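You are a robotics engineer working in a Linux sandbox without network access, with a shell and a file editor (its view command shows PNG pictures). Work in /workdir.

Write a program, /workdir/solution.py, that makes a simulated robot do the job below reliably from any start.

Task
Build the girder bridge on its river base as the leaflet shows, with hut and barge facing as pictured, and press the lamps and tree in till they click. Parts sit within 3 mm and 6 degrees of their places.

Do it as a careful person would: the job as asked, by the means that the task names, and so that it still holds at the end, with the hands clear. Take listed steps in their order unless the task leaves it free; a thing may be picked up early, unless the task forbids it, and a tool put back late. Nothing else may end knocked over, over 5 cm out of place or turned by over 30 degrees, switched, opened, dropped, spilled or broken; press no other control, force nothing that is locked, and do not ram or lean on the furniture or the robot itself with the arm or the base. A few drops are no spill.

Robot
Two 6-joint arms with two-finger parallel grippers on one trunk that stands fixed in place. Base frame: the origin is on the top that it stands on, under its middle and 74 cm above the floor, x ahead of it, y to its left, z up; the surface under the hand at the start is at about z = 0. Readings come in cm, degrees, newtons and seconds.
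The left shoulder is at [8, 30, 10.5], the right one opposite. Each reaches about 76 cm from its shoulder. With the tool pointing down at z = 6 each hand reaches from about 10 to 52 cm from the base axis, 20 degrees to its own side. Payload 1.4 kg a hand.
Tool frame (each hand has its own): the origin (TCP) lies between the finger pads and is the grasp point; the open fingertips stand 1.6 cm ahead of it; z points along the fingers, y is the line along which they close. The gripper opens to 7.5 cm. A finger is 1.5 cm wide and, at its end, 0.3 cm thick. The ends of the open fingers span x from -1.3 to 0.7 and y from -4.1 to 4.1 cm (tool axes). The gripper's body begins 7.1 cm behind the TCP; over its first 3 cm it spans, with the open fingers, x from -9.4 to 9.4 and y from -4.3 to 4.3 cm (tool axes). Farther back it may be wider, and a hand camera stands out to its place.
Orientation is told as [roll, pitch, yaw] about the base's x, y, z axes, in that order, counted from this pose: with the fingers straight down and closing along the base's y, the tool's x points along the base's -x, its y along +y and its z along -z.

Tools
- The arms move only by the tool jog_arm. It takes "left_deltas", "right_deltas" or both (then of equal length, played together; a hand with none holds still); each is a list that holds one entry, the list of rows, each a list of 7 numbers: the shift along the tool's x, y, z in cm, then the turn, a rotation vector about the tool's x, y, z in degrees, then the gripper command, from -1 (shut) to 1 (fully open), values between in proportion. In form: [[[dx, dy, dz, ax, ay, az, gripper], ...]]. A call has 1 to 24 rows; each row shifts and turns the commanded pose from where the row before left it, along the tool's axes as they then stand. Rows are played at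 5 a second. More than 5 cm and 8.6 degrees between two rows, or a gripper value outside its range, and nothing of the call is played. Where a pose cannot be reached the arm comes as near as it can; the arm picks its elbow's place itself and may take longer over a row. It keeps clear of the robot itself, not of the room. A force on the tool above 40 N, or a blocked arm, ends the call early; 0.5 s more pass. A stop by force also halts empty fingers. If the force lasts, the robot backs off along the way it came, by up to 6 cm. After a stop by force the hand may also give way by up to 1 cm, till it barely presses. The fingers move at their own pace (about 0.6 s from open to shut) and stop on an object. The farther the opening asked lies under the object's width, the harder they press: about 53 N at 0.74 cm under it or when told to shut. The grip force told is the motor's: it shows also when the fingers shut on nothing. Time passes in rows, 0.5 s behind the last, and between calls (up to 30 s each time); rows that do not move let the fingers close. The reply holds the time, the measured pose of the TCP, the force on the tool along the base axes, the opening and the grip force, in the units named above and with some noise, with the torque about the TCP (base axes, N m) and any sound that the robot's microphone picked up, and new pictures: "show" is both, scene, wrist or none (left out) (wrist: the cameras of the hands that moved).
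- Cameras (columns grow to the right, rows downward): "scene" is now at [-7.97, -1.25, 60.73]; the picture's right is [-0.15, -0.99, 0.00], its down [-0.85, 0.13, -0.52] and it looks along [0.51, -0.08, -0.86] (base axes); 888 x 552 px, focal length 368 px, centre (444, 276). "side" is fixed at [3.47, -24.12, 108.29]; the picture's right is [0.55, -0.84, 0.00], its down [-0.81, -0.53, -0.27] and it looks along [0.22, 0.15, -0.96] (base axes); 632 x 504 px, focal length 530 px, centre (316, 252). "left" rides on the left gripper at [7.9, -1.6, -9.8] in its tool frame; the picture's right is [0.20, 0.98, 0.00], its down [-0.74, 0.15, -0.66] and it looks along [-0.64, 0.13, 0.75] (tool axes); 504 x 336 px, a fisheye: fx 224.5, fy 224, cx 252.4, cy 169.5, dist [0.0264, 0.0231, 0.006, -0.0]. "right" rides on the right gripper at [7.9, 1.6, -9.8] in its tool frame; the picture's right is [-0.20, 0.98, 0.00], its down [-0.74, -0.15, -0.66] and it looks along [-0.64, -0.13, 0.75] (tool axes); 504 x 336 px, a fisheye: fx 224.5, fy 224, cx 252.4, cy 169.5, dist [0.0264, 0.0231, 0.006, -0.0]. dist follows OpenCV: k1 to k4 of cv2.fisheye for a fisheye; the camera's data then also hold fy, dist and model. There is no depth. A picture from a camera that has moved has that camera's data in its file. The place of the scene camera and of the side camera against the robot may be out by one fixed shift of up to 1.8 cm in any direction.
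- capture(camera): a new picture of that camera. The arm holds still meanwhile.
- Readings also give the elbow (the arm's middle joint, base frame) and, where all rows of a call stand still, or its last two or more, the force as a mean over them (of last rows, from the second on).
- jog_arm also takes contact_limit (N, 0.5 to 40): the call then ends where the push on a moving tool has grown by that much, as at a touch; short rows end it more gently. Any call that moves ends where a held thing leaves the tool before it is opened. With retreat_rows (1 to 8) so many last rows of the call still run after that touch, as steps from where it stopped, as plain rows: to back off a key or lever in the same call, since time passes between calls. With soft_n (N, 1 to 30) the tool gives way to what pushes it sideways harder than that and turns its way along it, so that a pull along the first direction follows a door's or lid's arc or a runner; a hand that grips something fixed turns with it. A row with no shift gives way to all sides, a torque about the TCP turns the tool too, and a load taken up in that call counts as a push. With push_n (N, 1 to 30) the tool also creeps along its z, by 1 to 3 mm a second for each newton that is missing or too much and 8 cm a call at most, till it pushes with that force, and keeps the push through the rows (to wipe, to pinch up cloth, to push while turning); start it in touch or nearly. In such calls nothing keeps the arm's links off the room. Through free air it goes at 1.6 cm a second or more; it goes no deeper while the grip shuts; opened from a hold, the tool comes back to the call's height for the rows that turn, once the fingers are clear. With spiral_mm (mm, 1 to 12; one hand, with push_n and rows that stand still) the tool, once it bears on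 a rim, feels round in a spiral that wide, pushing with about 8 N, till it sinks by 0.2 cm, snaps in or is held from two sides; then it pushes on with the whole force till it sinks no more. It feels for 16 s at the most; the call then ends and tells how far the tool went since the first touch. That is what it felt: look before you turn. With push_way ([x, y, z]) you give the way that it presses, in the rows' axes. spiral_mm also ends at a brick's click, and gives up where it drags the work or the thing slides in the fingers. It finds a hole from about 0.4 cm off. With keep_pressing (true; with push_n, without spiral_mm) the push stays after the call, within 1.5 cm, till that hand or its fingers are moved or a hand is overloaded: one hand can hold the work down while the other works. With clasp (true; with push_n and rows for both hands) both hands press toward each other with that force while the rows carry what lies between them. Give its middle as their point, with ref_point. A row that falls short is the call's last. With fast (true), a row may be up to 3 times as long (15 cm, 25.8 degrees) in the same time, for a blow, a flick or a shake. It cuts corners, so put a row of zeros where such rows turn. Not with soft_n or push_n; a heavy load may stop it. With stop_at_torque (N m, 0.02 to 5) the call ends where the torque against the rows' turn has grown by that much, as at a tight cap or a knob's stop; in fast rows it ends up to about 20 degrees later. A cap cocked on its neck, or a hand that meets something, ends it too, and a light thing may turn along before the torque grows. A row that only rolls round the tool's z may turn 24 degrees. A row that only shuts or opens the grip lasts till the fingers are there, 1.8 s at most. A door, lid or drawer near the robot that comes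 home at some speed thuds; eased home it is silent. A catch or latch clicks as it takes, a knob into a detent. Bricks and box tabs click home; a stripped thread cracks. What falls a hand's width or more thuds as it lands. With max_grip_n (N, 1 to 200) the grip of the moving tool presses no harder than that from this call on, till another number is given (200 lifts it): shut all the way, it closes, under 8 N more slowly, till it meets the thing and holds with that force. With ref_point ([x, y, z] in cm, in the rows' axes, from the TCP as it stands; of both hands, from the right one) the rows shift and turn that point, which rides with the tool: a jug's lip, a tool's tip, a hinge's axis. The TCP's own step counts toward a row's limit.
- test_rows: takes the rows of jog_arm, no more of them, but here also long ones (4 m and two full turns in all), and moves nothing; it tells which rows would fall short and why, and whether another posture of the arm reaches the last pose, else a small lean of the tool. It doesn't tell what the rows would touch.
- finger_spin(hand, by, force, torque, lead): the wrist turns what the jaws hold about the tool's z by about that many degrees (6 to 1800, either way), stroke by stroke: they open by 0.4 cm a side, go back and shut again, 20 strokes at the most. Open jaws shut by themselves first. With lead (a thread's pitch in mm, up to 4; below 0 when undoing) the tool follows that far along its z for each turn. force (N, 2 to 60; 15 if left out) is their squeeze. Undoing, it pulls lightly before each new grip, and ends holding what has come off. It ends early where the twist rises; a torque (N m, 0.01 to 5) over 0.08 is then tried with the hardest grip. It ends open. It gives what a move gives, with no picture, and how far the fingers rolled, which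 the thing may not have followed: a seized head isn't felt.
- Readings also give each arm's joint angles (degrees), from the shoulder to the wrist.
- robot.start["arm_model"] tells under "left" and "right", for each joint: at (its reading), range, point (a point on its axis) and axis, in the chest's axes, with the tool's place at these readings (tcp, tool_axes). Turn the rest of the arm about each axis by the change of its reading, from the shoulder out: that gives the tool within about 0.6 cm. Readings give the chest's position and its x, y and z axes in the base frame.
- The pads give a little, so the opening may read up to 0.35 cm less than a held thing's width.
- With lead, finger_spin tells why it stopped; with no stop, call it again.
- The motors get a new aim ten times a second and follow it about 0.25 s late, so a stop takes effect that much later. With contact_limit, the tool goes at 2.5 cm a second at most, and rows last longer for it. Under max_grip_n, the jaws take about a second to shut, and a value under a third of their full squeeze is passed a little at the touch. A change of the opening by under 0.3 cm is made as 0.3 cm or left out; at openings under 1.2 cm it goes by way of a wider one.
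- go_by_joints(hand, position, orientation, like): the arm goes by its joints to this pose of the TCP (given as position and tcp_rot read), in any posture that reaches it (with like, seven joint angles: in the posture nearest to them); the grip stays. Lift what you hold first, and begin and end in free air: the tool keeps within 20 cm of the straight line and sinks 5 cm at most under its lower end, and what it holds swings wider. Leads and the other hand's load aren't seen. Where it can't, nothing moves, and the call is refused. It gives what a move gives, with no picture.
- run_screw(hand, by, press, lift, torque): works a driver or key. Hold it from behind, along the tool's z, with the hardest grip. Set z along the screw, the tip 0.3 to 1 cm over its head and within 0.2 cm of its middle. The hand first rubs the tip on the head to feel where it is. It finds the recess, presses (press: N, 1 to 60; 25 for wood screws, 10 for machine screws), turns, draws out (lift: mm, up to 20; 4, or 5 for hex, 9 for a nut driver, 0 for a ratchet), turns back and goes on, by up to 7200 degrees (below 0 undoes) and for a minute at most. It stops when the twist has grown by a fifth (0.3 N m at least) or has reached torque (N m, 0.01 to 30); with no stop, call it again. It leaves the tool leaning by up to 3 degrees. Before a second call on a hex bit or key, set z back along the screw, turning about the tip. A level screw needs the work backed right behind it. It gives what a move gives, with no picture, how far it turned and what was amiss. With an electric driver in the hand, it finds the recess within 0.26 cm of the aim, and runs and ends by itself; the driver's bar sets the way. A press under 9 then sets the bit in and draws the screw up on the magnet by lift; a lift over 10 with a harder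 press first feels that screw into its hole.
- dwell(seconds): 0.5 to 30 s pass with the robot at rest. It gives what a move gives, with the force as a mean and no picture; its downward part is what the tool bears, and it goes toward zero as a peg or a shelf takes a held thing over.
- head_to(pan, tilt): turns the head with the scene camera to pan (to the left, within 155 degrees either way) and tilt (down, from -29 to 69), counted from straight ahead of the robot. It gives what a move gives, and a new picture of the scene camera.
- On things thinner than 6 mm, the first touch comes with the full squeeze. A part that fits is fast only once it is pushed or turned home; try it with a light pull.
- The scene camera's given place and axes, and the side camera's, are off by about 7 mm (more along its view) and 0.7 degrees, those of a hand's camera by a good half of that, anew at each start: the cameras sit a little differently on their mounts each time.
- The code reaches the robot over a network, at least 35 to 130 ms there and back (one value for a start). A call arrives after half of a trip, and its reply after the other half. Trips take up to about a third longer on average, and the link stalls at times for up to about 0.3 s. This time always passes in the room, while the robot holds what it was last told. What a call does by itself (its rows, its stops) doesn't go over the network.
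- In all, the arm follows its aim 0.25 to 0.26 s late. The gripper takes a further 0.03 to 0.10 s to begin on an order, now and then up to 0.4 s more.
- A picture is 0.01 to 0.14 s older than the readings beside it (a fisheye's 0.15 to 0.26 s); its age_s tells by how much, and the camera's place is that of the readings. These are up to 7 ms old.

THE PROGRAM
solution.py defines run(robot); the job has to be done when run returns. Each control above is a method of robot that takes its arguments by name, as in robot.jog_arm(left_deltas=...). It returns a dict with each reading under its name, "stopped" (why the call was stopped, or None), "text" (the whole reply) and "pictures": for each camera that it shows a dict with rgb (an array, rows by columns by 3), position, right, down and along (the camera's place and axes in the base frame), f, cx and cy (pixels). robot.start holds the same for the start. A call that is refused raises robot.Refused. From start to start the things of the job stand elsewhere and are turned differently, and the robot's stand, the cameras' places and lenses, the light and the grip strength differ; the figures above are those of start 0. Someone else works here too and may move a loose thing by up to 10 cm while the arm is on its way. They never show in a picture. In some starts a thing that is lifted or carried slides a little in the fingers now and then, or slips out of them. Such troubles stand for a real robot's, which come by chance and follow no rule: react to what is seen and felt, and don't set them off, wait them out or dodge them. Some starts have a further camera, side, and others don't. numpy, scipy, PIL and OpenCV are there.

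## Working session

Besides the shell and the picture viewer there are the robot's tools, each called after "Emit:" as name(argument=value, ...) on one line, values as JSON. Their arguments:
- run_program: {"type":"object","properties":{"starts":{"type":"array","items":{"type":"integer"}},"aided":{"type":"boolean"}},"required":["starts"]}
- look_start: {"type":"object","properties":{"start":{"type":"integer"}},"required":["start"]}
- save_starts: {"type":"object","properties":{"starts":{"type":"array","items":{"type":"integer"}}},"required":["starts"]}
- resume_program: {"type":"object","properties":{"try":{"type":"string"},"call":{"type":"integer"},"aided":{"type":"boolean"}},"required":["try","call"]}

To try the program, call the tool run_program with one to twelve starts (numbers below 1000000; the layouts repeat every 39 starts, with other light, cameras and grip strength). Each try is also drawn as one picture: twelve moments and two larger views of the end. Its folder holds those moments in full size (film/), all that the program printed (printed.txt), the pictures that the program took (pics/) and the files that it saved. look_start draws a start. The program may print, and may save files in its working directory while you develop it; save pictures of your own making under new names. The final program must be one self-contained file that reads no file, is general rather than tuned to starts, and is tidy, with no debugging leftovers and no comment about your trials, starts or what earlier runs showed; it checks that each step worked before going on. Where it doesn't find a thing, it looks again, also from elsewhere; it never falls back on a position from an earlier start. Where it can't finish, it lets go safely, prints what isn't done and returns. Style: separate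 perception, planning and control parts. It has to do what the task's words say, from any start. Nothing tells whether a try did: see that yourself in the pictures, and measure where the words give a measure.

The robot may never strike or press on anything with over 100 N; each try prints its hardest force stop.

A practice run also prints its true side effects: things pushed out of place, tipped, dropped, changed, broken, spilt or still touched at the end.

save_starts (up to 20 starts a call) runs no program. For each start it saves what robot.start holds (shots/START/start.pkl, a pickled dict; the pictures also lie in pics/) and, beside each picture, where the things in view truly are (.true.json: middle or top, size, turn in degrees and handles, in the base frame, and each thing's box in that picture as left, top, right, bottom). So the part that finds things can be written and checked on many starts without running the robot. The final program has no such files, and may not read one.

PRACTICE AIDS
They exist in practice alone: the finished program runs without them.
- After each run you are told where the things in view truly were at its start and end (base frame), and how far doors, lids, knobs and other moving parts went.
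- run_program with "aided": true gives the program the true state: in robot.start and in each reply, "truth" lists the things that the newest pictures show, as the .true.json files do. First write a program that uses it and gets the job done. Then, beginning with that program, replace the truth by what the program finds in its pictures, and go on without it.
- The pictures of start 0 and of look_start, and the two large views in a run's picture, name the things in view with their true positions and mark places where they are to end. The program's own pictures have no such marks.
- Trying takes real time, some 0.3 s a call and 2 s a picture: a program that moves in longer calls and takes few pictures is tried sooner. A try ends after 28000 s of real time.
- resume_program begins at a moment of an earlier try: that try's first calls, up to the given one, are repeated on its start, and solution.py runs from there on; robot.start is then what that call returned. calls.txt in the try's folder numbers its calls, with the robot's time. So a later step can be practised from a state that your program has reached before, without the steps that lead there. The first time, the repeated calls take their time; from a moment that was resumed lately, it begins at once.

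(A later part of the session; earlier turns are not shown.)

```bash
cd /workdir; cat src/g_plan.py
```

```text
# ======================================================================================================
# Planning
# ======================================================================================================

JOINT_REACH = np.array([45, 45, 35, 22, 17, 11])
TRANSIT_ROOM = 2.0
TUCKED = np.array([(-15, 70, 80, 0), (-45, 125, 80, 0)]) * DEG


def finger_skin(side):
    points = []
    for z in (1.55, 1.2, 0.8, 0.4, -0.1, -0.6, -1.2, -1.8, -2.5, -3.2, -4, -4.7, -6):
        rear, *faces = (np.interp(-z, -FINGER_SECTIONS[:, 0], column) for column in FINGER_SECTIONS.T[1:])
        points += [(x, side * y, z) for x in np.linspace(rear, FINGER_FRONT, int(4.6 - 0.9 * z)) for y in faces]
    return np.array(points)


class Probe:
    """Points on moving bodies, in small clusters. Each group is a frame's number, the room it wants, and points."""

    SIZE = 24

    def __init__(self, groups):
        clusters = [(number, room, cluster) for number, room, points in groups for cluster in self._split(points)]
        self.frames, self.room, points = (np.array(column) for column in zip(*clusters))
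        self.centres = (points.min(axis=1) + points.max(axis=1)) / 2
        self.radii = np.linalg.norm(points - self.centres[:, None], axis=2).max(axis=1) + self.room
        self.points = np.swapaxes(points, 1, 2).astype(np.float32)

    def _split(self, points):
        if len(points) <= self.SIZE:
            return [np.resize(points, (self.SIZE, 3))]
        ordered = points[np.argsort(points[:, np.ptp(points, axis=0).argmax()])]
        return [cluster for half in np.array_split(ordered, 2) for cluster in self._split(half)]


@functools.cache
def arm_probe(load=None, links=True):
    """The probe for the frames of Arm.frames, with a part of the given kind in the hand."""
    groups = [(5, 0.2, skin(LINKS[5], 1.5)), (6, 0.3, skin(CAMERA, 1.3)), (7, 0, finger_skin(1)),
              (8, 0, finger_skin(-1))]
    if links:
        groups += [(number, 0.4, skin(LINKS[number], 3.2)) for number in (2, 3, 4)]
        groups.append((1, 0.4, np.array([point for point in skin(LINKS[1], 3.2) if point[2] > 8])))
    return Probe(groups + ([(9, 1.2, skin(load.shape, 1.0))] if load else []))


@functools.cache
def hand_corners(load=None):
    tips = lattice([0], [0], [1.5])
    return Probe([(5, 0, skin(LINKS[5], 20)), (6, 0, skin(CAMERA, 20)), (7, 0, tips), (8, 0, tips)]
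                 + ([(9, 0.5, skin(load.shape, 4))] if load else []))


class Space:
    """Obstacles as boxes, from (shape, pose, padding) triples."""

    def __init__(self, obstacles):
        poses = np.array([pose for shape, pose, _ in obstacles for _ in shape.boxes])
        boxes = np.vstack([shape.boxes for shape, _, _ in obstacles])
        self.padding = np.array([padding for shape, _, padding in obstacles for _ in shape.boxes])
        self.halves = (np.ptp(boxes, axis=1) / 2).astype(np.float32)
        poses[:, :3, 3] = apply(poses, boxes.mean(axis=1, keepdims=True))[:, 0]
        self.inverses, self.centres = inverse(poses)[:, :3].astype(np.float32), poses[:, :3, 3].astype(np.float32)
        extents = np.einsum("nij,nj->ni", np.abs(poses[:, :3, :3]), self.halves) + self.padding[:, None]
        self.extents = extents.astype(np.float32)

    def room_at(self, points, enough):
        return self.clearance(Probe([(0, 0, [np.zeros(3)])]), np.array([[shift(*point)] for point in points]), enough)

    def clearance(self, probe, frames, enough):
        """For each set of frames the room around the probe, told exactly only up to enough."""
        frames = frames.astype(np.float32)
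        centres = apply(frames[:, probe.frames], probe.centres[:, None])[:, :, 0].astype(np.float32)
        reach = (probe.radii + enough).astype(np.float32)
        middle, span = (centres.max(axis=0) + centres.min(axis=0)) / 2, np.ptp(centres, axis=0) / 2
        apart = np.abs(middle[:, None] - self.centres) - span[:, None] - self.extents
        cluster, box = np.nonzero(apart.max(axis=2) < reach[:, None])
        apart = np.abs(centres[:, cluster] - self.centres[box]) - self.extents[box]
        case, pair = np.nonzero(functools.reduce(np.maximum, np.moveaxis(apart, 2, 0)) < reach[cluster])
        cluster, box = cluster[pair], box[pair]
        relative = self.inverses[box] @ frames[case, probe.frames[cluster]]
        beyond = np.abs(relative[:, :, :3] @ probe.points[cluster] + relative[:, :, 3:]) - self.halves[box, :, None]
        outside = np.sqrt(np.sum(np.maximum(beyond, 0) ** 2, axis=1).min(axis=1))
        distance = outside + np.minimum(beyond.max(axis=1).min(axis=1), 0) - self.padding[box] - probe.room[cluster]
        room = np.full(len(frames), float(enough))
        np.minimum.at(room, case, distance)
        return room


OWN_LINKS = [Space([(shape, np.eye(4), 0.0)]) for shape in LINKS[:3]]
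BARRED_ZONES = [Space([(shape, np.eye(4), 0.0)]) for shape in BARRED]


def arm_room(space, frames, load=None, enough=TRANSIT_ROOM):
    """The room between an arm and the obstacles, or between its hand and its own links or the zones barred to it."""
    room = space.clearance(arm_probe(load), frames, enough)
    for number, link in enumerate(OWN_LINKS):
        room = np.minimum(room, link.clearance(hand_corners(load), inverse(frames[:, [number]]) @ frames, enough))
    for number, zone in enumerate(BARRED_ZONES, 10):
        room = np.minimum(room, zone.clearance(arm_probe(None, False), inverse(frames[:, [number]]) @ frames, enough))
    return room


def joint_distance(first, second):
    """Roughly how far the hand travels between two sets of joint angles."""
    return np.linalg.norm((first - second) * JOINT_REACH, axis=-1)


def cheapest_route(costs, goals):
    """The route from node 0 to the nearest goal (None if there is none), and each node's cost to that goal."""
    remaining, following, _ = dijkstra(costs, False, goals, return_predecessors=True, min_only=True)
    route = [0]
    while following[route[-1]] >= 0:
        route.append(following[route[-1]])
    return (route if np.isfinite(remaining[0]) else None), remaining


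class Way:
    """Seeks a free way for an arm to some joint angles, by growing routes from both ends until two meet.

    The room wanted around the arm grows with the distance from the ends; the longer it takes, the less is asked for.
    """

    ATTEMPTS = 500

    def __init__(self, world, arm, goal):
        self.arm, self.ends, self.space = arm, np.array([arm.joints, goal]), Space(world.obstacles([arm, arm.load]))
        self.end_room, self.strictness = self._room(self.ends), 1.0

    def find(self):
        """The joint angles to pass, or None."""
        trees, route = [[[end]] for end in self.ends], [self.ends[0]]
        for attempt in range(self.ATTEMPTS):
            side, self.strictness = attempt % 2, max(1 - attempt / 250, 0.45)
            if attempt:
                route = self._grow(trees[side], self._aim(trees[side], attempt))
            other = route and self._grow(trees[1 - side], route[-1])
            if other and np.allclose(other[-1], route[-1]):
                return self._shorten((route + other[-2::-1])[::1 - 2 * side])
        return None

    def _room(self, joints):
        return arm_room(self.space, self.arm.frames(joints, self.arm.gap), self.arm.load and self.arm.load.kind)

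    def _free_share(self, start, end):
        """How much of a straight way can be gone."""
        shares = (1 - np.cos(np.linspace(0, math.pi, int(joint_distance(start, end) / 1.8) + 5))) / 2
        joints = start + shares[1:, None] * (end - start)
        wanted = (np.minimum(self.end_room, 0.7 * self.strictness * self.end_room) - 0.05
                  + 0.1 * self.strictness ** 1.5 * joint_distance(joints[:, None], self.ends))
        free = self._room(joints) > np.minimum(wanted.min(axis=1), 0.99 * self.strictness * TRANSIT_ROOM)
        free &= self.arm.leeway(joints) > min(self.arm.leeway(self.ends).min() - DEG, 0)
        return shares[np.cumprod(free).sum()]

    def _aim(self, tree, attempt):
        """Random joint angles: above the tree's root, drawn in between the two ends, or near any of its tips."""
        arm, boldness = self.arm, min(attempt / 60, 1)
        if attempt % 6 in (1, 2):
            rise = RANDOM.uniform(4, 14) * (UP + RANDOM.normal(0, 0.15 + 0.8 * boldness, 3))
            aim = arm.joints_for(shift(*rise) @ arm.links(tree[0][0])[5])
        elif attempt % 6 in (3, 4):
            aim = self.ends[0] + RANDOM.uniform() * (self.ends[1] - self.ends[0]) + RANDOM.normal(0, boldness / 2, 6)
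            aim[1:5] += RANDOM.uniform(0.2, 1) * (RANDOM.choice(TUCKED) - aim[1:5])
        else:
            aim = np.full(6, np.nan)
        if not np.isfinite(aim).all():
            aim = tree[RANDOM.integers(len(tree))][-1] + RANDOM.normal(0, 5, 6) / JOINT_REACH
        return np.clip(aim, arm.low + 2 * DEG, arm.high - 2 * DEG)

    def _grow(self, tree, aim):
        """Adds to a tree the route that gets nearest to the aim, and gives it; None if it gets nowhere."""
        route = tree[joint_distance(np.array([route[-1] for route in tree]), aim).argmin()]
        share = self._free_share(route[-1], aim)
        if share < 1 and share * joint_distance(route[-1], aim) < 1:
            return None
        tree.append(route + [aim if share == 1 else route[-1] + 0.8 * share * (aim - route[-1])])
        return tree[-1]

    def _shorten(self, route):
        path, here = [], 0
        while here < len(route) - 1:
            here = next(there for there in range(len(route) - 1, here, -1)
                        if there == here + 1 or self._free_share(route[here], route[there]) == 1)
            path.append(route[here])
        return path


def headroom(world, arm, tool):
    """The pose up to 3 cm above a tool pose at which a loaded arm begins or ends its travel."""
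    tools = np.array([shift(z=rise) @ tool for rise in range(4)])
    joints = arm.joints_for(tools)
    room = arm_room(Space(world.obstacles([arm, arm.load])), arm.frames(np.nan_to_num(joints), arm.gap))
    fine = (arm.leeway(joints) > 0.5 * DEG) & (room > min(room[0], 0.8) - 0.05)
    return tools[np.cumprod(fine[1:]).sum()]


def plan_views(world, arm, target, nearest, without=(), unlike=()):
    """Costs and joint angles, best first, at which the hand's camera sees the target, if possible not from some eyes."""
    angles = RANDOM.uniform((0, 32, -80, 10, -25), (360, 85, 80, 28, 25), (9000, 5)) * DEG
    (azimuth, elevation, roll, above, aside), ranges = angles.T, nearest + 32 * RANDOM.uniform(0, 1, len(angles)) ** 2
    cameras = turn(2, azimuth) @ turn(0, -90 * DEG - elevation) @ turn(2, roll)
    sight = cameras[:, :3, 2].copy()
    cameras[:, :3, 3] = target - sight * ranges[:, None]
    joints = arm.joints_for(cameras @ turn(1, aside) @ turn(0, -above) @ inverse(arm.mount))
    costs = (0.1 * ranges + 0.012 * joint_distance(joints, arm.joints) + 2 * np.abs(elevation - 52 * DEG)
             + np.hypot(above - 15 * DEG, aside))
    for eye in unlike:
        costs += 4 * np.maximum(sight @ unit(target - eye), 0) ** 8
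    chosen = np.flatnonzero(arm.leeway(joints) > 4.5 * DEG)
    chosen = chosen[np.argsort(costs[chosen])]
    space, bodies = Space(world.obstacles([arm, arm.load], parked=True)), world.bodies([*world.arms, *without])
    for start in range(0, len(chosen), 60):
        batch = chosen[start:start + 60]
        in_view = cast(bodies, target, -sight[batch])[0] * ranges[batch] < 1
        room = arm_room(space, arm.frames(joints[batch], WIDEST), arm.load and arm.load.kind)
        for number in batch[in_view & (room > 1.8)]:
            yield costs[number], joints[number]


def hand_frames(arm, tools, gaps):
    """Like Arm.frames for the hand alone, from tool poses."""
    shut, opened = arm.frames(np.array([arm.joints] * 2), [0, 1])
    return (tools @ inverse(shut[5]))[:, None] @ (shut + np.reshape(gaps, (-1, 1, 1, 1)) * (opened - shut))


@functools.cache
def grasps_of(kind):
    """All ways to hold a kind of part: the tool's poses in its frame, the widths, and a cost for each."""
    poses, widths, costs = [], [], []
    for axis, faces, cost, points in kind.grips:
        for point, sign, angle in itertools.product(points, (1, -1), np.arange(36) * 10 * DEG):
            closing, ahead = sign * np.eye(3)[axis], np.eye(3)[(axis + 1) % 3]
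            pose = frame(np.array([np.cross(closing, ahead), closing, ahead]).T, point)
            pose = pose @ turn(1, angle) @ shift(*-FINGERTIP)
            if not poses or np.abs((kind.symmetries @ pose)[:, None] - poses).max(axis=(2, 3)).min() > 1e-6:
                poses.append(pose)
                widths.append(faces)
                costs.append(cost + 0.25 * math.hypot(*point[:2]))
    poses, widths, costs = np.array(poses), np.array(widths), np.array(costs)
    frames = hand_frames(Arm("left", shift(7.9, 0, -8.6)), poses, widths + 0.1)
    clear = Space([(kind.shape, np.eye(4), 0.0)]).clearance(arm_probe(None, False), frames, 0.1) > 0.01
    return poses[clear], widths[clear], costs[clear]


class Stop:
    """A pose in which a part rests, with the variants in which a hand may meet it there.

    A girder may lean a little in its slot. With skew, the fingers may close askew and so pull the part straight.
    """

    def __init__(self, kind, pose, cost=0.0, spare=1.4, skew=False):
        leans = (0, -3.5, 3.5, -6.5, 6.5, -10, 10) if kind in GIRDERS and pose[2, 2] > 0.9 else (0,)
        skews = list(itertools.product((0, -11, 11), (0, -20, 20))) if skew and not kind.round else [(0, 0)]
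        variants = [(kind.levelled(pose) @ twin, shift(z=0.45) @ turn(0, lean * DEG) @ shift(z=-0.45),
                     shift(*FINGERTIP) @ turn(0, roll * DEG) @ turn(2, spin * DEG) @ shift(*-FINGERTIP),
                     cost + 0.035 * lean ** 2 + 0.3 * abs(roll) + 0.2 * abs(spin), spare + 1.2 * bool(roll or spin))
                    for twin in kind.symmetries for lean in leans for roll, spin in skews]
        self.rests, self.leans, self.skews, self.extra, self.spares = (np.array(column) for column in zip(*variants))
        self.costs = self.examined = None
        self.stances = {}

    def tools(self, variants, grasps):
        return self.rests[variants] @ self.leans[variants] @ grasps @ self.skews[variants]


class Stance:
    """How an arm takes a part that rests in a pose, or leaves it there.

    reach is the tool's pose against the resting part, grasp that against the held part, and away the way that the
    open hand goes back.
    """

    def __init__(self, arm, rest, tool, grasp, width, gap, away, in_air=False):
        self.arm, self.rest, self.tool, self.reach, self.grasp = arm, rest, tool, inverse(rest) @ tool, grasp
        self.width, self.gap, self.away, self.in_air = width, gap, away, in_air


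def posture_costs(arm, tools):
    """How awkward tool poses are for an arm; infinite where it cannot take them."""
    joints = arm.joints_for(tools)
    leeway = arm.leeway(joints) / DEG
< truncated lines 283-311 >
...s = np.hstack([self._estimate(stop, arm, shunned) for arm in world.arms])
            stop.examined = np.zeros(stop.costs.shape, bool)
        if holder:
            self.stops[0].costs[:], self.stops[0].examined[:] = np.inf, True
            self.stops[0].costs[0, (world.arms.index(holder) + 1) * self.count - 1] = 0.1
        self.passes, self.meetings = self._estimate_passes() if handovers else np.zeros((0, 0, 1)), {}
        self.cost, self.chain = self._solve()

    def _estimate(self, stop, arm, shunned):
        corners = apply(self.grasps, np.vstack([lattice((-9.5, 0), (-4.3, 4.3), [-7]), arm.mount[:3, 3]]))
        variant, grasp = np.nonzero((corners @ stop.rests[:, 2, :3].T + stop.rests[:, 2, 3]).min(axis=1).T > 0.3)
        tools = stop.tools(variant, self.grasps[grasp])
        costs = np.full((len(stop.rests), self.count), np.inf, np.float32)
        costs[variant, grasp] = posture_costs(arm, tools) + 0.7 * self.grasp_costs[grasp] + stop.extra[variant]
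        for tool in (tool for other_arm, tool in shunned if other_arm is arm):
            apart = angle_between(tools, tool) / (35 * DEG) + np.linalg.norm((tools - tool)[:, :3, 3], axis=1) / 4
            costs[variant, grasp] += 4 * np.maximum(1 - apart, 0)
        return costs

    def _estimate_passes(self):
        """A cost for each grasp of the left hand with each grasp of the right hand on each twin of the part."""
        tips, palms = np.moveaxis(apply(self.twins @ self.grasps[:, None], [FINGERTIP, (0, 0, -9)]), 2, 0)
        apart = distance(palms[:, None, :1], palms)
        likely = ((apart > 16) & (distance(tips[:, None, :1], tips) > 1.5)
                  & (distance(palms[:, None, :1], tips) > 9.2) & (distance(tips[:, None, :1], palms) > 9.2))
        return np.where(likely, self.HANDOVER + 0.1 * np.abs(apart - 20), np.inf)

    def _solve(self):
        first_hold = len(self.stops)
        links = np.array([stop.costs.min(axis=0) for stop in self.stops])
        for _ in range(120):
            passes = self.passes.min(axis=2)
            (stops, holds), (left, right) = np.nonzero(np.isfinite(links)), np.nonzero(np.isfinite(passes))
            ends = np.append(stops, first_hold + left), first_hold + np.append(holds, self.count + right)
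            graph = csr_array((np.append(links[stops, holds], passes[left, right]), ends),
                              shape=(first_hold + 2 * self.count,) * 2)
            route, remaining = cheapest_route(graph, self.goals)
            if route is None:
                break
            spent, chain, sound, untried = dijkstra(graph, False, 0), [], True, []
            for a, b in itertools.pairwise(route):
                number, hold = min(a, b), max(a, b) - first_hold
                if number >= first_hold:
                    pair = number - first_hold, hold - self.count
                    link = *pair, self.passes[pair].argmin()
                    untried += [link] * (link not in self.meetings)
                    chain += self.meetings.get(link, [])[::1 if a < b else -1]
                    continue
                stop = self.stops[number]
                link = stop.costs[:, hold].argmin(), hold
                if not stop.examined[link]:
                    further_costs = np.minimum(spent[number] + remaining, remaining[number] + spent)
                    self._examine_stop(stop, further_costs[first_hold:])
                    links[number], sound = stop.costs.min(axis=0), False
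                chain.append(stop.stances.get(link))
            if sound and not untried:
                return remaining[0], chain
            if sound:
                self._examine_pass(*untried[0])
        return np.inf, None

    def _examine_stop(self, stop, further_costs):
        """Examines the most promising stances at a stop: the grip, the lift and the open hand's way back."""
        promise = np.where(stop.examined, np.inf, stop.costs + further_costs)
        best = np.argsort(promise, axis=None)[:min(self.BATCH, np.isfinite(promise).sum())]
        all_variants, all_holds = np.unravel_index(best, promise.shape)
        stop.examined[all_variants, all_holds] = True
        for side in np.unique(all_holds // self.count):
            arm, chosen = self.world.arms[side], all_holds // self.count == side
            variants, holds = all_variants[chosen], all_holds[chosen]
            grasps, widths = self.grasps[holds % self.count], self.widths[holds % self.count]
            tools, gaps = stop.tools(variants, grasps), np.minimum(widths + stop.spares[variants], WIDEST)
            room = self._room(arm, tools, gaps, np.tile(self.part.kind.lift * UP, (len(holds), 1)), (0, 0.5, 1))
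            aways, away_room = self._ways_back(arm, tools, gaps, stop.rests[variants], room > 0.03)
            extra = 2 * (1 - room) ** 2 + 6 * np.maximum(0.4 - away_room, 0)
            stop.costs[variants, holds] += np.where(np.minimum(room, away_room) > 0.03, extra, np.inf)
            for variant, hold, *details in zip(variants, holds, tools, grasps, widths, gaps, aways):
                stop.stances[variant, hold] = Stance(arm, stop.rests[variant], *details)

    def _ways_back(self, arm, tools, gaps, rests, wanted):
        """The best straight way off the part for each tool pose, backward, upward or between, and its room."""
        aways, room = np.zeros((len(tools), 3)), np.full(len(tools), -1.0)
        beyond = apply(rests, self.part.kind.shape.points) - apply(tools, [FINGERTIP])
        for rise in (0, 0.5, 1):
            cases = np.flatnonzero(wanted & (room < 0.4))
            if len(cases):
                ways = unit(rise * UP - (1 - rise) * tools[cases, :3, 2])
                ways *= np.clip(np.einsum("npi,ni->np", beyond[cases], ways).max(axis=1) + 1.8, 2.5, 8)[:, None]
                found = self._room(arm, tools[cases], gaps[cases], ways, (0, 0.3, 0.65, 1), rests[cases])
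                better = found > room[cases]
                aways[cases[better]], room[cases[better]] = ways[better], found[better]
        return aways, room

    def _room(self, arm, tools, gaps, ways, shares, part_poses=None):
        """The least room of an open hand on straight ways, with the part as an obstacle if its poses are given."""
        moved = np.repeat(tools, len(shares), axis=0)
        moved[:, :3, 3] += (ways[:, None] * np.array(shares)[:, None]).reshape(-1, 3)
        joints = arm.joints_for(moved)
        frames = arm.frames(np.nan_to_num(joints), np.repeat(gaps, len(shares)))
        room = np.where(arm.leeway(joints) > -DEG, arm_room(self.spaces[arm], frames, None, 1.0), -1)
        if part_poses is not None:
            local = np.repeat(inverse(part_poses), len(shares), axis=0)[:, None] @ frames
            room = np.minimum(room, self.itself.clearance(arm_probe(None, False), local, 1.0))
        return room.reshape(len(tools), -1).min(axis=1)

    def _crowding_costs(self, side, grasp, twins, costs):
        """Raises the costs of passes from one hand's grasp by how near the other hand comes on its way in or out."""
        others, turns = np.nonzero(np.isfinite(costs))
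        gaps = np.minimum(self.widths + self.PASSING_SPARE, WIDEST)
        frames = hand_frames(self.world.arms[side], self.grasps[[grasp] * 2], [gaps[grasp], self.widths[grasp]])
        hand = Space([(shape, pose, 0.0) for poses in frames for shape, pose in zip(ARM_SHAPES[5:], poses[5:])])
        for back in (0, 2.5, 5) if len(others) else ():
            tools = twins[turns] @ self.grasps[others] @ shift(z=-back)
            frames = hand_frames(self.world.arms[1 - side], tools, gaps[others])
            room = hand.clearance(arm_probe(None, False), frames, 1.5)
            crowding = np.where(room > 0.45, self.HANDOVER + 3 * (1.5 - room), np.inf)
            costs[others, turns] = np.maximum(costs[others, turns], crowding)

    def _examine_pass(self, left, right, twin):
        """Looks for a pose in the air in which both arms can hold the part, best with their cameras looking down."""
        self._crowding_costs(0, left, self.twins, self.passes[left])
        self._crowding_costs(1, right, inverse(self.twins), self.passes[:, right])
        estimate, self.passes[left, right, twin] = self.passes[left, right, twin], np.inf
        if not np.isfinite(estimate):
            return
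        twins, grasps, widths = self.twins[[0, twin]], self.grasps[[left, right]], self.widths[[left, right]]
        tools = twins @ grasps
        left_palm, right_palm = apply(tools, [(0, 0, -9)])[:, 0]
        yaw, roll, spin = RANDOM.uniform((-110, -135, 0), (110, -45, 360), (4000, 3)).T * DEG
        poses = turn(2, yaw) @ turn(0, roll) @ turn(2, spin) @ upright(unit(left_palm - right_palm))
        poses[:, :3, 3] = RANDOM.uniform((16, -16, 12), (42, 16, 36), (len(poses), 3))
        gazes = [(tool @ arm.mount)[:3, 2] for arm, tool in zip(self.world.arms, tools)]
        merit = -0.02 * (poses[:, 0, 3] + poses[:, 2, 3]) - 0.6 * (poses[:, 2, :3] @ sum(gazes))
        poses = self.world.stand @ poses
        leeway = np.min([arm.leeway(arm.joints_for(poses @ tool)) for arm, tool in zip(self.world.arms, tools)], axis=0)
        merit = np.where(leeway > 6.5 * DEG, merit + np.minimum(leeway / (20 * DEG), 1), -np.inf)
        for number in np.argsort(-merit)[:min(30, np.isfinite(merit).sum())]:
            holds = zip(self.world.arms, poses[number] @ twins, poses[number] @ tools, grasps, widths)
            stances = [Stance(arm, pose, tool, grasp, width, min(width + self.PASSING_SPARE, WIDEST),
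                              -5.5 * tool[:3, 2], True) for arm, pose, tool, grasp, width in holds]
            if self._arms_apart(stances) and all(
                    self._room(s.arm, s.tool[None], [s.gap], s.away[None], (0, 0.3, 0.6, 1), s.rest[None]) > 0.3
                    for s in stances):
                self.passes[left, right, twin] = estimate + max(0, 1 - leeway[number] / (18 * DEG))
                self.meetings[left, right, twin] = stances
                return

    def _arms_apart(self, stances):
        """Whether each arm keeps well away from the room and from the links behind the other's hand."""
        frames = [s.arm.frames(s.arm.joints_for(s.tool)[None], s.gap) for s in stances]
        links = [Space([(shape, pose, 0.0) for shape, pose in zip(LINKS[:5], poses[0])]) for poses in frames]
        return all(other.clearance(arm_probe(), own, 3) > 2.2
                   and arm_room(self.spaces[stance.arm], own, self.part.kind) > 1.9
                   for stance, own, other in zip(stances, frames, links[::-1]))


def free_places(world, part, count):
    """Places on level ground with room for a part, the best first."""
    radius = part.kind.shape.radius
    places = lattice(np.arange(-44, 8, 2.5), np.arange(-46, 52, 2.5))
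    heights = np.array([ground_height(*(places + corner).T) for corner in lattice(*[(-radius, radius)] * 2)])
    places = np.column_stack([places, heights[0]])[(np.ptp(heights, axis=0) == 0) & (heights[0] <= BOARD_TOP)]
    places = places[np.all((places[:, :2] > np.array([TABLE.low[0], CABLES_Y]) + radius)
                           & (places[:, :2] < TABLE.high[:2] - radius - 2), axis=1)]
    room = Space(world.obstacles([*world.arms, part, TABLE, BOARD])).room_at(places + UP, radius + 6)
    reaches = np.array([distance(places[:, :2], (arm.stand @ arm.foot)[:2, 3]) for arm in world.arms])
    merit = room - 0.1 * reaches.max(axis=0) - 0.1 * np.abs(reaches - 40).min(axis=0)
    merit[(room < radius + 1) | (apply(inverse(world.stand), places)[:, 0] < 11)] = -np.inf
    for _ in range(count):
        if np.isfinite(merit.max()):
            place = places[merit.argmax()]
            merit[distance(places, place) < 9] = -np.inf
            yield place


def stopovers(world, part, spots=8):
    """Stops at which the part can be left for a while: free slots for a girder, else free level ground."""
    if part.kind in GIRDERS:
        return [Stop(part.kind, slot, 4.0, 1.1) for slot in RACK_SLOTS if world.vacant(slot, [part])]
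    return [Stop(part.kind, shift(*place) @ yaw @ rest, 2.5) for place in free_places(world, part, spots)
            for yaw in turn(2, RANDOM.uniform(0, 1) + np.arange(8) * 45 * DEG) for rest in part.kind.steady_rests]


def in_the_way(world, seat):
    """The loose parts that lie in or on a seat."""
    space = Space([(seat.kind.shape, shift(z=rise) @ seat.pose, 0.0) for rise in (0, seat.kind.lift)])
    return [part for part in world.loose()
            if space.room_at(apply(part.pose, skin(part.kind.shape, 1.0)), 1).min() < 0.4]


def plan_transfer(world, seat, parts, shunned):
    """The best transfer of one of the parts to the seat; harder means are tried only if the simple ones are poor."""
    best, girder = None, seat.kind in GIRDERS
    for good_enough, roundabout, handovers in ((6, False, False), (0 if girder else 17, True, False), (0, True, True)):
        for part in parts:
            transfer = Transfer(world, part, [Stop(part.kind, seat.pose, spare=0.9)],
                                stopovers(world, part) if roundabout else (),
                                roundabout and not girder, handovers, shunned)
            if transfer.chain and (best is None or transfer.cost < best.cost):
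                best = transfer
        if best and best.cost < good_enough:
            break
    return best


def plan_setting_aside(world, part, shunned, away_from=()):
    """A transfer of a part to any free place that is well away from some points; None if there is none."""
    goals = [stop for stop in stopovers(world, part, 12) if all(distance(stop.rests[0, :3, 3], point) > 19 for point in away_from)]
    transfer = goals and Transfer(world, part, goals, (), part.kind not in GIRDERS, False, shunned)
    return transfer if transfer and transfer.chain else None


def plan_release(world, arm):
    """Two tool poses, one above the other, between which a load may be lowered however it lies in the fingers."""
    space, top = Space(world.obstacles([arm, arm.load], parked=True)), 2 * arm.load.kind.shape.radius + 2
    for place, yaw in itertools.product(free_places(world, arm.load, 12), (0, 40, -40, 80, -80)):
        tools = np.array([shift(*place + rise * UP) for rise in (top, 2.2)]) @ turn(2, yaw * DEG) @ turn(1, math.pi)
        joints = arm.joints_for(tools)
        if arm.leeway(joints).min() > 4 * DEG and arm_room(space, arm.frames(joints, WIDEST)).min() > 0.5:
            return tools
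    return None


def plan_clearing(world, places, keep, shunned):
    """A transfer that takes the loose part nearest to some crowded places well away from them."""
    for part in sorted(world.loose(), key=lambda other: distance(places, other.centre).min()):
        if part not in keep and distance(places, part.centre).min() < 17 and part.kind not in GIRDERS:
            transfer = plan_setting_aside(world, part, shunned, places)
            if transfer:
                return transfer
    return None
```

```bash
cd /workdir; cat src/b_kit.py src/c_world.py
```

```text
# ======================================================================================================
# The kit, the bench and the robot
# ======================================================================================================

# Each paint's colour on faces that look up and on faces that look sideways. "motley" is any colour at all.
PAINTS = dict(
    motley=((190, 183, 170), (170, 163, 150)), table=((168, 160, 142), (60, 60, 55)),
    board=((220, 180, 110), (74, 50, 20)), beech=((170, 112, 58), (58, 27, 5)),
    grass=((140, 155, 64), (40, 55, 20)), water=((70, 125, 145), (30, 50, 60)),
    plywood=((212, 182, 132), (70, 60, 40)), black=((32, 27, 22), (11, 8, 4)),
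    ring=((150, 110, 30), (100, 70, 15)), brass=((215, 165, 65), (115, 70, 12)),
    concrete=((214, 198, 176), (118, 104, 82)), granite=((112, 103, 88), (66, 57, 44)),
    stone=((190, 164, 120), (95, 75, 45)), ballast=((120, 104, 84), (60, 55, 45)),
    sleeper=((52, 38, 28), (16, 10, 6)), rail=((200, 190, 165), (70, 55, 35)),
    brick=((178, 114, 84), (70, 36, 22)), steel=((155, 143, 126), (20, 16, 8)),
    green=((58, 108, 54), (8, 30, 8)), blue=((48, 90, 162), (5, 16, 44)),
    slate=((78, 79, 83), (22, 20, 16)), planks=((222, 200, 155), (128, 104, 66)),
    yellow=((225, 175, 35), (140, 85, 8)), white=((235, 225, 210), (140, 130, 115)),
    fir=((55, 100, 45), (8, 24, 8)), bark=((80, 44, 22), (30, 12, 5)),
    glass=((200, 180, 110), (140, 114, 60)), finger=((56, 52, 48), (28, 24, 19)))
PAINT = {name: number for number, name in enumerate(PAINTS)}
COLOURS = np.array(list(PAINTS.values()), np.float32)

# The kit's frame has its origin on the table under the middle of the river base; the bridge runs along its y.
BOARD_TOP, RACK_TOP, BASE_TOP, SOCKET, PIN = 0.92, 1.73, 2.65, 0.8, 0.7
BRIDGE_X, FRONT_X, ABUTMENT_Y, PIER_Y, SPAN, SLOT_Y, HUT_Y = 2.8, -4.5, 17.3, 5.5, 11.0, 2.35, 16.5
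CABLES_Y = -48
LAMP_HOLES, TREE_HOLE = ((-4.8, 11.2), (-4.8, -11.2)), (-4.5, -16.8)
RACK_SLOTS = [shift(-16.3 + 3.8 * n, 35.2, RACK_TOP - SOCKET) @ turn(2, 90 * DEG) for n in range(6)]
HOLDER_HOLES = [shift(-16.3 + 5.5 * n, 25.5, RACK_TOP - PIN) for n in range(3)]


def river_base():
    def socket(x, y, length, width):
        return block(about(x, length + 0.09), about(y, width + 0.09), (BASE_TOP - 0.73, BASE_TOP + 0.003),
                     "black", "plywood")

    height = (BOARD_TOP, BASE_TOP)
    solids = [block(15, (9, 20), height, "black", "grass",
                    [socket(BRIDGE_X, ABUTMENT_Y, 5.6, 4.4), socket(FRONT_X, HUT_Y, 2.4, 3.4)]),
              block(15, (-20, -9), height, "black", "grass", [socket(BRIDGE_X, -ABUTMENT_Y, 5.6, 4.4)]),
              block(15, 18, height, "black", "water",
                    [socket(BRIDGE_X, y, 5.6, 3) for y in (PIER_Y, -PIER_Y)] + [socket(FRONT_X, 0, 2.2, 5.2)])]
    for place in (*LAMP_HOLES, TREE_HOLE):
        solids += [lathe([(0.7, BASE_TOP - 0.1), (0.7, BASE_TOP + 0.01)], "ring", place),
                   lathe([(0.35, BASE_TOP - 0.1), (0.35, BASE_TOP + 0.02)], "black", place)]
    shape = Shape(solids, [])
    shore = (np.abs(shape.edges[:, 0, 1]) == 9) & (shape.edges[:, 0, 1] == shape.edges[:, 1, 1])
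    shape.edges, shape.edge_normals = shape.edges[~shore], shape.edge_normals[~shore]
    return shape


BASE = river_base()
TABLE = Shape([block((-47.9, 31.8), (-150, 55.7), (-20, 0), "table")])
BOARD = Shape([block((-21, 10), 84, (-5, BOARD_TOP), "board")])
RACKS = Shape([block((-17.72, 4.08), (31, 39.4), (BOARD_TOP, RACK_TOP), "beech"),
               block((-17.72, -3.8), (24.1, 26.9), (BOARD_TOP, RACK_TOP), "beech")])
LEAFLET = Shape([block((0, 0.8), 42, (0, 30.3), "motley"), block((0.8, 4), 40, (0, 18), "motley")])
ROOM = Shape([block((32, 60), 400, (-80, 150), "motley"), block((5, 32), 400, (58, 70), "motley"),
              block((16, 31), (-150, -48), (0, 8), "motley"), block((16, 31), (-150, -54), (8, 17), "motley"),
              block((7.1, 16), (-150, -53), (0, 7.4), "motley"), block((12, 25), 42, (-5, 0.5), "motley")])
BENCH = [(BASE, np.eye(4)), (RACKS, np.eye(4)), (BOARD, np.eye(4)), (TABLE, np.eye(4)), (ROOM, np.eye(4)),
         (LEAFLET, shift(x=10.3) @ turn(1, 22 * DEG))]


def ground_height(x, y):
    """The height of table, board, racks or river base at places in the kit's frame."""
    height = np.zeros(np.shape(x))
    for low, high in (*BOARD.boxes, *RACKS.boxes, *BASE.boxes):
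        height = np.where((x > low[0]) & (x < high[0]) & (y > low[1]) & (y < high[1]), high[2], height)
    return height


def peg(x, z):
    shank = lattice(about(x, 0.6), about(0, 0.6), (z, z + 0.65))
    return Solid(np.vstack([shank, lattice(about(x, 0.32), about(0, 0.32), [z + 0.8])]), "brass")


def track(ends, sleepers, z):
    return ([block(ends, about(y, 0.12), (z + 0.17, z + 0.42), "rail") for y in (-0.875, 0.875)]
            + [block(about(x, 0.3), 2.9, (z, z + 0.17), "sleeper") for x in sleepers])


def girder(heights, paint):
    outline = [(-5.2, SOCKET), (5.2, SOCKET), *zip(np.linspace(-5.2, 5.2, len(heights)), heights)]
    return Shape([plinth(7, 0.4, SOCKET, paint), Solid([(x, y, z) for x, z in outline for y in (-0.35, 0.35)], paint)])


class Kind:
    """A sort of part, in a frame with the origin under the middle of its foot.

    turns is the number of turns about z that leave it the same. Each grip is the axis along which the fingers
    close, the width between them, a cost, and the points where the middle of the fingertips may be.
    """

    def __init__(self, name, shape, turns, grips, depth=SOCKET, lift=2.0):
        self.lift = lift
        self.name, self.shape, self.grips, self.depth, self.round = name, shape, grips, depth, turns > 2
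        self.symmetries = turn(2, np.arange(turns) * 2 * math.pi / turns)
        middles = [(solid.points.min(axis=0) + solid.points.max(axis=0)) / 2 for solid in shape.solids]
        self.mass_centre = np.average(middles, axis=0, weights=[solid.volume for solid in shape.solids])
        self.rests, self.steady_rests = [], []
        self._find_rests()

    def _find_rests(self):
        """Lists the poses in which it can lie on level ground, with its mass centre over the origin."""
        planes = ConvexHull(self.shape.points).equations
        heights = -(planes[:, :3] @ self.mass_centre + planes[:, 3])
        for down, height in sorted(zip(planes[:, :3], heights), key=lambda pair: pair[1]):
            cosines = planes[:, :3] @ down
            others = np.abs(cosines) < 0.9999
            margin = np.min((heights - height * cosines)[others] / np.sqrt(1 - cosines[others] ** 2)) / height
            twins = self.symmetries[:, :3, :3] @ down
            if (margin > 0.22 or down[2] < -0.999) and all((twins @ r[2, :3]).min() > -0.98 for r in self.rests):
                self.rests.append(self.levelled(shift(z=height) @ upright(-down) @ shift(*-self.mass_centre)))
                self.steady_rests += self.rests[-1:] * int(margin > 0.22)

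    def levelled(self, pose):
        """The same pose, but a round part that lies is spun about its axis until its y is level."""
        lying = self.round and pose[2, 2] < 0.9
        return pose @ turn(2, math.atan2(pose[2, 1], pose[2, 0])) if lying else pose

    def settled(self, pose):
        """The pose in which it comes to rest if it is lowered on to the ground, tipping over any step."""
        middle = apply(pose, self.mass_centre)
        points = apply(pose, self.shape.edges[:, :1] + np.diff(self.shape.edges, axis=1) * np.linspace(0, 1, 25)[:, None])
        points = points.reshape(-1, 3) - middle
        points = points[points[:, 2] < points[:, 2].min() + 0.8]
        tips = np.array([twist([0, 0, 0, size * math.cos(way), size * math.sin(way), 0])
                         for size in (0.4 * DEG, 2 * DEG) for way in np.arange(24) * 15 * DEG] + [np.eye(4)])
        tipped = shift(*middle)
        on_level_ground = np.ptp(ground_height(*apply(tipped, points).T[:2])) == 0
        for _ in range(30):
            trials = shift(*middle) @ tips[-1 if on_level_ground else 0:] @ frame(tipped[:3, :3])
            x, y, z = apply(trials, points).T
            rises = (ground_height(x, y) - z).max(axis=0)
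            tipped = trials[rises.argmin()]
            if rises.min() > rises[-1] - 1e-4:
                break
        return shift(z=rises.min()) @ tipped @ shift(*-middle) @ pose

    def reversed(self, pose):
        """The pose with back and front exchanged."""
        return pose @ shift(*2 * self.shape.centre[:2]) @ turn(2, math.pi)

    def nearest_twin(self, pose, other):
        """Of the poses that look the same as the first, the one that is turned most like the other."""
        if self.round:
            relative = inverse(pose) @ other
            return pose @ turn(2, math.atan2(relative[1, 0] - relative[0, 1], relative[0, 0] + relative[1, 1]))
        twins = pose @ self.symmetries
        return twins[angle_between(twins, other).argmin()]


FOOTING = Kind("footing", Shape([
    plinth(3, 5.6, 2.6, "granite", "concrete", [block(1.9, 4.3, (1.8, 2.603), "black", "granite")])]), 2,
    [(0, 3.0, 0, [(0, 0, 2.1), (0, 0, 1.4), (0, 1.9, 2.1)]), (1, 5.6, 0.1, [(0, 0, 2.1), (0, 0, 1.3)])])
ABUTMENT = Kind("abutment", Shape([
    plinth(4.4, 5.6, 6.44, "stone"), block(4.4, 5.6, (6.44, 6.8), "concrete"), peg(1.5, 6.8),
    block((-2.2, 0.7), 5.6, (6.8, 7.83), "stone", "ballast"), *track((-2.2, 0.7), np.linspace(-1.84, 0.34, 4), 7.83),
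    *(block((-2.2, 0.7), about(y, 0.5), (7.83, 8.7), "stone", "concrete") for y in (-2.55, 2.55))], [6.8]), 1,
    [(0, 4.4, 0, [(0, 0, 5.4), (0, 0, 3.8), (0, 0, 2.2), (0, 2, 5.8), (0, -2, 5.8)]),
     (1, 5.6, 0, [(0, 0, 5.8), (0, 0, 4.0), (0, 0, 2.2)]), (1, 5.6, 1, [(-0.75, 0, 8)])])
PIER = Kind("pier", Shape([
    plinth(1.8, 4.2, 4.45, "brick"), block(2.8, 5, (4.45, 5), "concrete"), peg(0.7, 5), peg(-0.7, 5)], [4.45, 5]), 2,
    [(0, 2.8, 0.6, [(0, y, 4.62) for y in (0, 1.2, 2, 2.4)]), (1, 5.0, 1, [(0, 0, 4.65), (0.4, 0, 4.65)]),
     (0, 1.8, 0, [(0, 1.2, 2.4), (0, 0, 1)]), (1, 4.2, 0, [(0.3, 0, 2.3), (0, 0, 1)])])
DECK = Kind("deck", Shape([
    block(10.9, 5.8, (0, 1), "steel", None,
          [block(about(x, 0.76), 0.7, (-0.003, 1.003), "steel") for x in (-4.8, 4.8)]
          + [block(7.1, about(y, 0.5), (-0.003, 1.003), "steel") for y in (-SLOT_Y, SLOT_Y)]),
    *track(10.9, np.linspace(-3.75, 3.75, 12), 1)], [1, 1.17]), 2,
    [(1, 5.8, 0, [(x, 0, z) for x in (0, 3.5) for z in (0.95, 1.15, 0.3)]), (2, 1.42, 1, [(4.5, 0, 0.71)])],
    lift=3.0)
STRAIGHT = Kind("straight girder", girder([3, 3], "green"), 2,
                [(1, 0.7, 0, [(x, 0, 2.2) for x in (0, 2, 4.2)]), (2, 3.0, 1, [(2.5, 0.6, 1.5), (-2.5, 0.6, 1.5)])])
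BOWED = Kind("bowed girder", girder(4.2 - 1.8 * np.linspace(-1, 1, 11) ** 2, "blue"), 2,
             [(1, 0.7, 0, [(0, 0, 2.9), (0, 0, 2.2), (2, 0, 2.2), (4.2, 0, 2)]), (2, 4.2, 1, [(0, 0.6, 2.1)])])
HUT = Kind("hut", Shape([
    plinth(3.4, 2.4, 0.8, "concrete"), block(3.4, 2.4, (0.8, 3.2), "planks"),
    Solid(np.vstack([lattice(about(0, 3.7), about(0, 2.7), [3.2]), lattice(about(0, 3.7), [0], [4.2])]), "slate"),
    block((-1.2, -0.3), (-1.22, -1.1), (0.8, 2.9), "sleeper"), block((0.3, 1.3), (-1.22, -1.1), (1.87, 2.8), "slate")],
    [3.2]), 1,
    [(0, 3.7, 0, [(0, 0, 3.1), (0, 0.4, 3.3), (0, -0.4, 3.3)]), (1, 2.7, 1, [(0, 0, 2.7)]),
     (0, 3.4, 0, [(0, 0, 1), (0, 0.5, 2.1), (0, -0.5, 2.1)]), (1, 2.44, 0, [(0, 0, 1), (0.9, 0, 2.1), (-0.9, 0, 2.1)])])
BARGE = Kind("barge", Shape([
    plinth(5.2, 2.2, 0.8, "black"),
    Solid(np.vstack([lattice((-2.92, 2.38), about(0, 2.22), (0.8, 1.8)), lattice([3.6], [0], (0.8, 1.8))]), "yellow"),
    block((-0.6, 2.17), 1.54, (1.7, 1.94), "slate"), block((-2.62, -1), 1.62, (1.8, 2.98), "white"),
    block((-2.64, -0.98), 1.2, (2.46, 2.87), "black")], [1.8]), 1,
    [(1, 2.22, 0, [(0, 0, 1.85), (0, 0, 2.05), (0, 0, 1.2), (-2, 0, 1.85)]),
     (0, 1.66, 0.5, [(-1.81, 0, 2.9), (-1.81, 0, 3.1)]), (2, 3.0, 1, [(-1.8, 0.3, 1.5), (-1.8, -0.3, 1.5)])])
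LAMP = Kind("lamp", Shape([
    lathe([(0.2, 0), (0.33, 0.15), (0.33, PIN)], "brass"), lathe([(0.68, PIN), (0.68, 1.95)], "black"),
    lathe([(0.12, 1.95), (0.12, 6.15)], "black"), lathe([(0.18, 6.15), (0.4, 6.93)], "glass"),
    lathe([(0.46, 6.93), (0.03, 7.4)], "black")], [PIN, 1.95, 6.15]), 24,
    [(1, 1.38, 0, [(0, 0, 1.75), (0, 0, 1.95), (0.35, 0, 1.7)])], PIN)
TREE = Kind("tree", Shape([
    lathe([(0.2, 0), (0.33, 0.15), (0.33, PIN)], "brass"), lathe([(0.68, PIN), (0.68, 1.95)], "bark"),
    lathe([(0.2, 1.95), (0.2, 3.2)], "bark"),
    *(lathe([(1.59 - 0.263 * n, 3.2 + 1.07 * n), (0.02, min(5.4 + 1.07 * n, 8.35))], "fir") for n in range(4))]), 24,
    [(1, 3.22, 0.5, [(0, 0, 3.0)]), (1, 1.38, 0, [(0, 0, 1.4), (0, 0, 1.75)])], PIN)
GIRDERS = (STRAIGHT, BOWED)
KINDS = (FOOTING, ABUTMENT, PIER, DECK, STRAIGHT, BOWED, BARGE, HUT, LAMP, TREE)


class Seat:
    """A place in the finished model: the leaflet's step, what goes there, where, and the seats that carry it."""

    def __init__(self, step, kind, name, place, yaw_deg, hosts=()):
        self.step, self.kind, self.hosts = step, kind, hosts
        self.name, self.pose = f"{name} {kind.name}".strip(), shift(*place) @ turn(2, yaw_deg * DEG)


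def leaflet_seats():
    """The hut's door faces the front, and the barge's bow points to the right."""
    floor, sides = BASE_TOP - SOCKET, (("left", 1), ("right", -1))
    footings = [Seat(2, FOOTING, name, (BRIDGE_X, side * PIER_Y, floor), 90) for name, side in sides]
    abutments = [Seat(3, ABUTMENT, name, (BRIDGE_X, side * ABUTMENT_Y, floor), -90 * side) for name, side in sides]
    piers = [Seat(4, PIER, name, (BRIDGE_X, side * PIER_Y, floor + 1.8), 90, [footing])
             for (name, side), footing in zip(sides, footings)]
    bearers = [abutments[0], *piers, abutments[1]]
    seats = footings + abutments + piers
    for number, name in enumerate(("left", "middle", "right")):
        y = (1 - number) * SPAN
        deck = Seat(5, DECK, name, (BRIDGE_X, y, floor + 6.8), 90, bearers[number:number + 2])
        step, kind = (7, BOWED) if name == "middle" else (6, STRAIGHT)
        seats += [deck] + [Seat(step, kind, f"{edge} {name}", (BRIDGE_X + x, y, floor + 7), 90, [deck])
                           for edge, x in (("rear", SLOT_Y), ("front", -SLOT_Y))]
    seats += [Seat(8, BARGE, "", (FRONT_X, 0, floor), -90), Seat(8, HUT, "", (FRONT_X, HUT_Y, floor), -90)]
    seats += [Seat(9, LAMP, name, (*hole, BASE_TOP - PIN), 0) for (name, _), hole in zip(sides, LAMP_HOLES)]
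    return sorted(seats + [Seat(9, TREE, "", (*TREE_HOLE, BASE_TOP - PIN), 0)], key=lambda seat: seat.step)


SEATS = leaflet_seats()

# Sections through a finger from its tip back: z, x of its rear edge, and its inner and outer face beyond the gap.
FINGER_SECTIONS = np.array([(1.55, -0.45, 0.01, 0.27), (0.5, -1.46, 0.01, 0.48), (-1, -2.83, 0.08, 0.73),
                            (-2.1, -3.82, 0.15, 1.17), (-3.2, -4.92, 0.22, 1.64), (-4.3, -7.6, 0.6, 2.3),
                            (-4.7, -9.4, 0.7, 2.45), (-7, -9.4, 0.7, 2.45)])
FINGER_FRONT, FINGERTIP, WIDEST = 0.61, np.array([-0.1, 0, 0.75]), 7.5


def finger(side):
    rings = [[(x, side * y, z) for x in (FINGER_FRONT, rear) for y in faces] for z, rear, *faces in FINGER_SECTIONS]
    shape = Shape([Solid(front + back, "finger") for front, back in itertools.pairwise(rings)])
    heights = shape.edges[:, :, 2]
    outline = (heights.min(axis=1) > -3.3) & ((np.ptp(heights, axis=1) > 0.1) | (heights[:, 0] > 1))
    shape.edges, shape.edge_normals = shape.edges[outline], shape.edge_normals[outline]
    return shape


def casing(*boxes):
    return Shape([block(*box, "motley") for box in boxes])


FINGERS = (finger(1), finger(-1))
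LINKS = (casing(((-3.8, 5.5), 9, (-4.5, 3.5))),
         casing((6, 6.4, (3, 23)), (6.8, 9.6, (20, 29.8))),
         casing(((-8.8, 2), 9.6, (-3, 8)), ((-8.8, -3), 6.6, (8, 27.6))),
         casing(((-3, 3), 8, (-3, 3)), ((-9.6, -2), 6.4, (0, 10.6))),
         casing((6, 6, (-3.5, 8.2))),
         casing(((-9.5, 0.7), 8.6, (-8.7, -6.9)), ((-9.5, -6), 3, (-11, -8.7)), ((-2, 8), 4, (-12.4, -11))))
CAMERA = casing((2.4, 2.4, (-2.4, -0.05)))
BARRED = (casing(*(((1.5, 10.5), about(y, 22.4), (-5, 6.9)) for y in (-30, 30))), casing((9, 7.4, (-4.5, 23))))
ARM_SHAPES = (*LINKS, CAMERA, *FINGERS)
ARM_FOOT = casing((7.4, 20, (-5, 0.5)), (7.6, 7.6, (0, 6)))
TRUNK = [(casing((10.6, 10.6, (-5, 2)), (7.6, 8, (2, 11))), np.eye(4)),
         (casing((4.5, 4.5, (0, 46))), shift(z=10) @ turn(1, -19 * DEG))]

class Part:
    """A part that has been sighted. It is sure once a close look has confirmed it.

    slack is how far off its pose may be, seat where it has been built in, clarity how well the head's camera last
    saw it, and views are the close looks that it has had while in doubt.
    """

    def __init__(self, kind, pose):
        self.kind, self.pose, self.clarity = kind, pose, 0.0
        self.question()

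    def question(self):
        self.sure, self.slack, self.seat, self.views = False, 1.0, None, []

    def settle_in(self, seat):
        self.pose, self.seat, self.slack = seat.pose, seat, 0.05

    @property
    def centre(self):
        return apply(self.pose, self.kind.shape.centre)


class World:
    """All that is known of the room.

    stand is the robot's base frame, and head what turns the told pose of the head's camera into its true one.
    While parts are sought (wary), all the air just above the table counts as taken.
    """

    LOW_AIR = casing((300, 300, (0, 10)))

    def __init__(self, arms):
        self.arms, self.parts, self.wary = arms, [], True
        self.stand, self.head = np.eye(4), None

    def place_robot(self, stand):
        self.stand = stand
        for arm in self.arms:
            arm.stand = stand

    def fixtures(self):
        trunk = self.stand @ shift(*np.mean([arm.errors[:2] for arm in self.arms], axis=0))
        return (BENCH + [(shape, trunk @ pose) for shape, pose in TRUNK]
                + [(ARM_FOOT, self.stand @ shift(*arm.foot[:2, 3] + arm.errors[:2])) for arm in self.arms])

    def bodies(self, without=()):
        """Everything that shows in pictures, but for the given arms, parts and shapes."""
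        return ([body for arm in self.arms if arm not in without for body in arm.bodies() if body[0] not in without]
                + [(part.kind.shape, part.pose) for part in self.parts if part not in without]
                + [body for body in self.fixtures() if body[0] not in without])

    def obstacles(self, without=(), parked=False):
        """Everything that an arm can run into, as (shape, pose, padding), with the arms as they are or parked."""
        return ([(*body, 0.0) for body in self.fixtures() + [(self.LOW_AIR, np.eye(4))] * self.wary if body[0] not in without]
                + [(*body, 0.5) for arm in self.arms if arm not in without
                   for body in arm.bodies(arm.parked if parked else None)]
                + [(part.kind.shape, part.pose, part.slack) for part in self.parts if part not in without])

    def loose(self, kind=None):
        return [part for part in self.parts if part.sure and part.seat is None and kind in (None, part.kind)]

    def doubtful(self):
        return [part for part in self.parts if not part.sure]

    def seated(self, seat):
        return next((part for part in self.parts if part.seat is seat), None)

    def holder(self, part):
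        return next((arm for arm in self.arms if arm.load is part), None)

    def vacant(self, slot, but_for=()):
        return all(distance(part.pose[:3, 3], slot[:3, 3]) > 1.8 for part in self.parts if part not in but_for)

    def missing(self):
        """The kinds of which fewer are sure than the bridge needs."""
        sure = [part.kind for part in self.parts if part.sure]
        return [kind for kind in KINDS if sure.count(kind) < sum(seat.kind is kind for seat in SEATS)]
```

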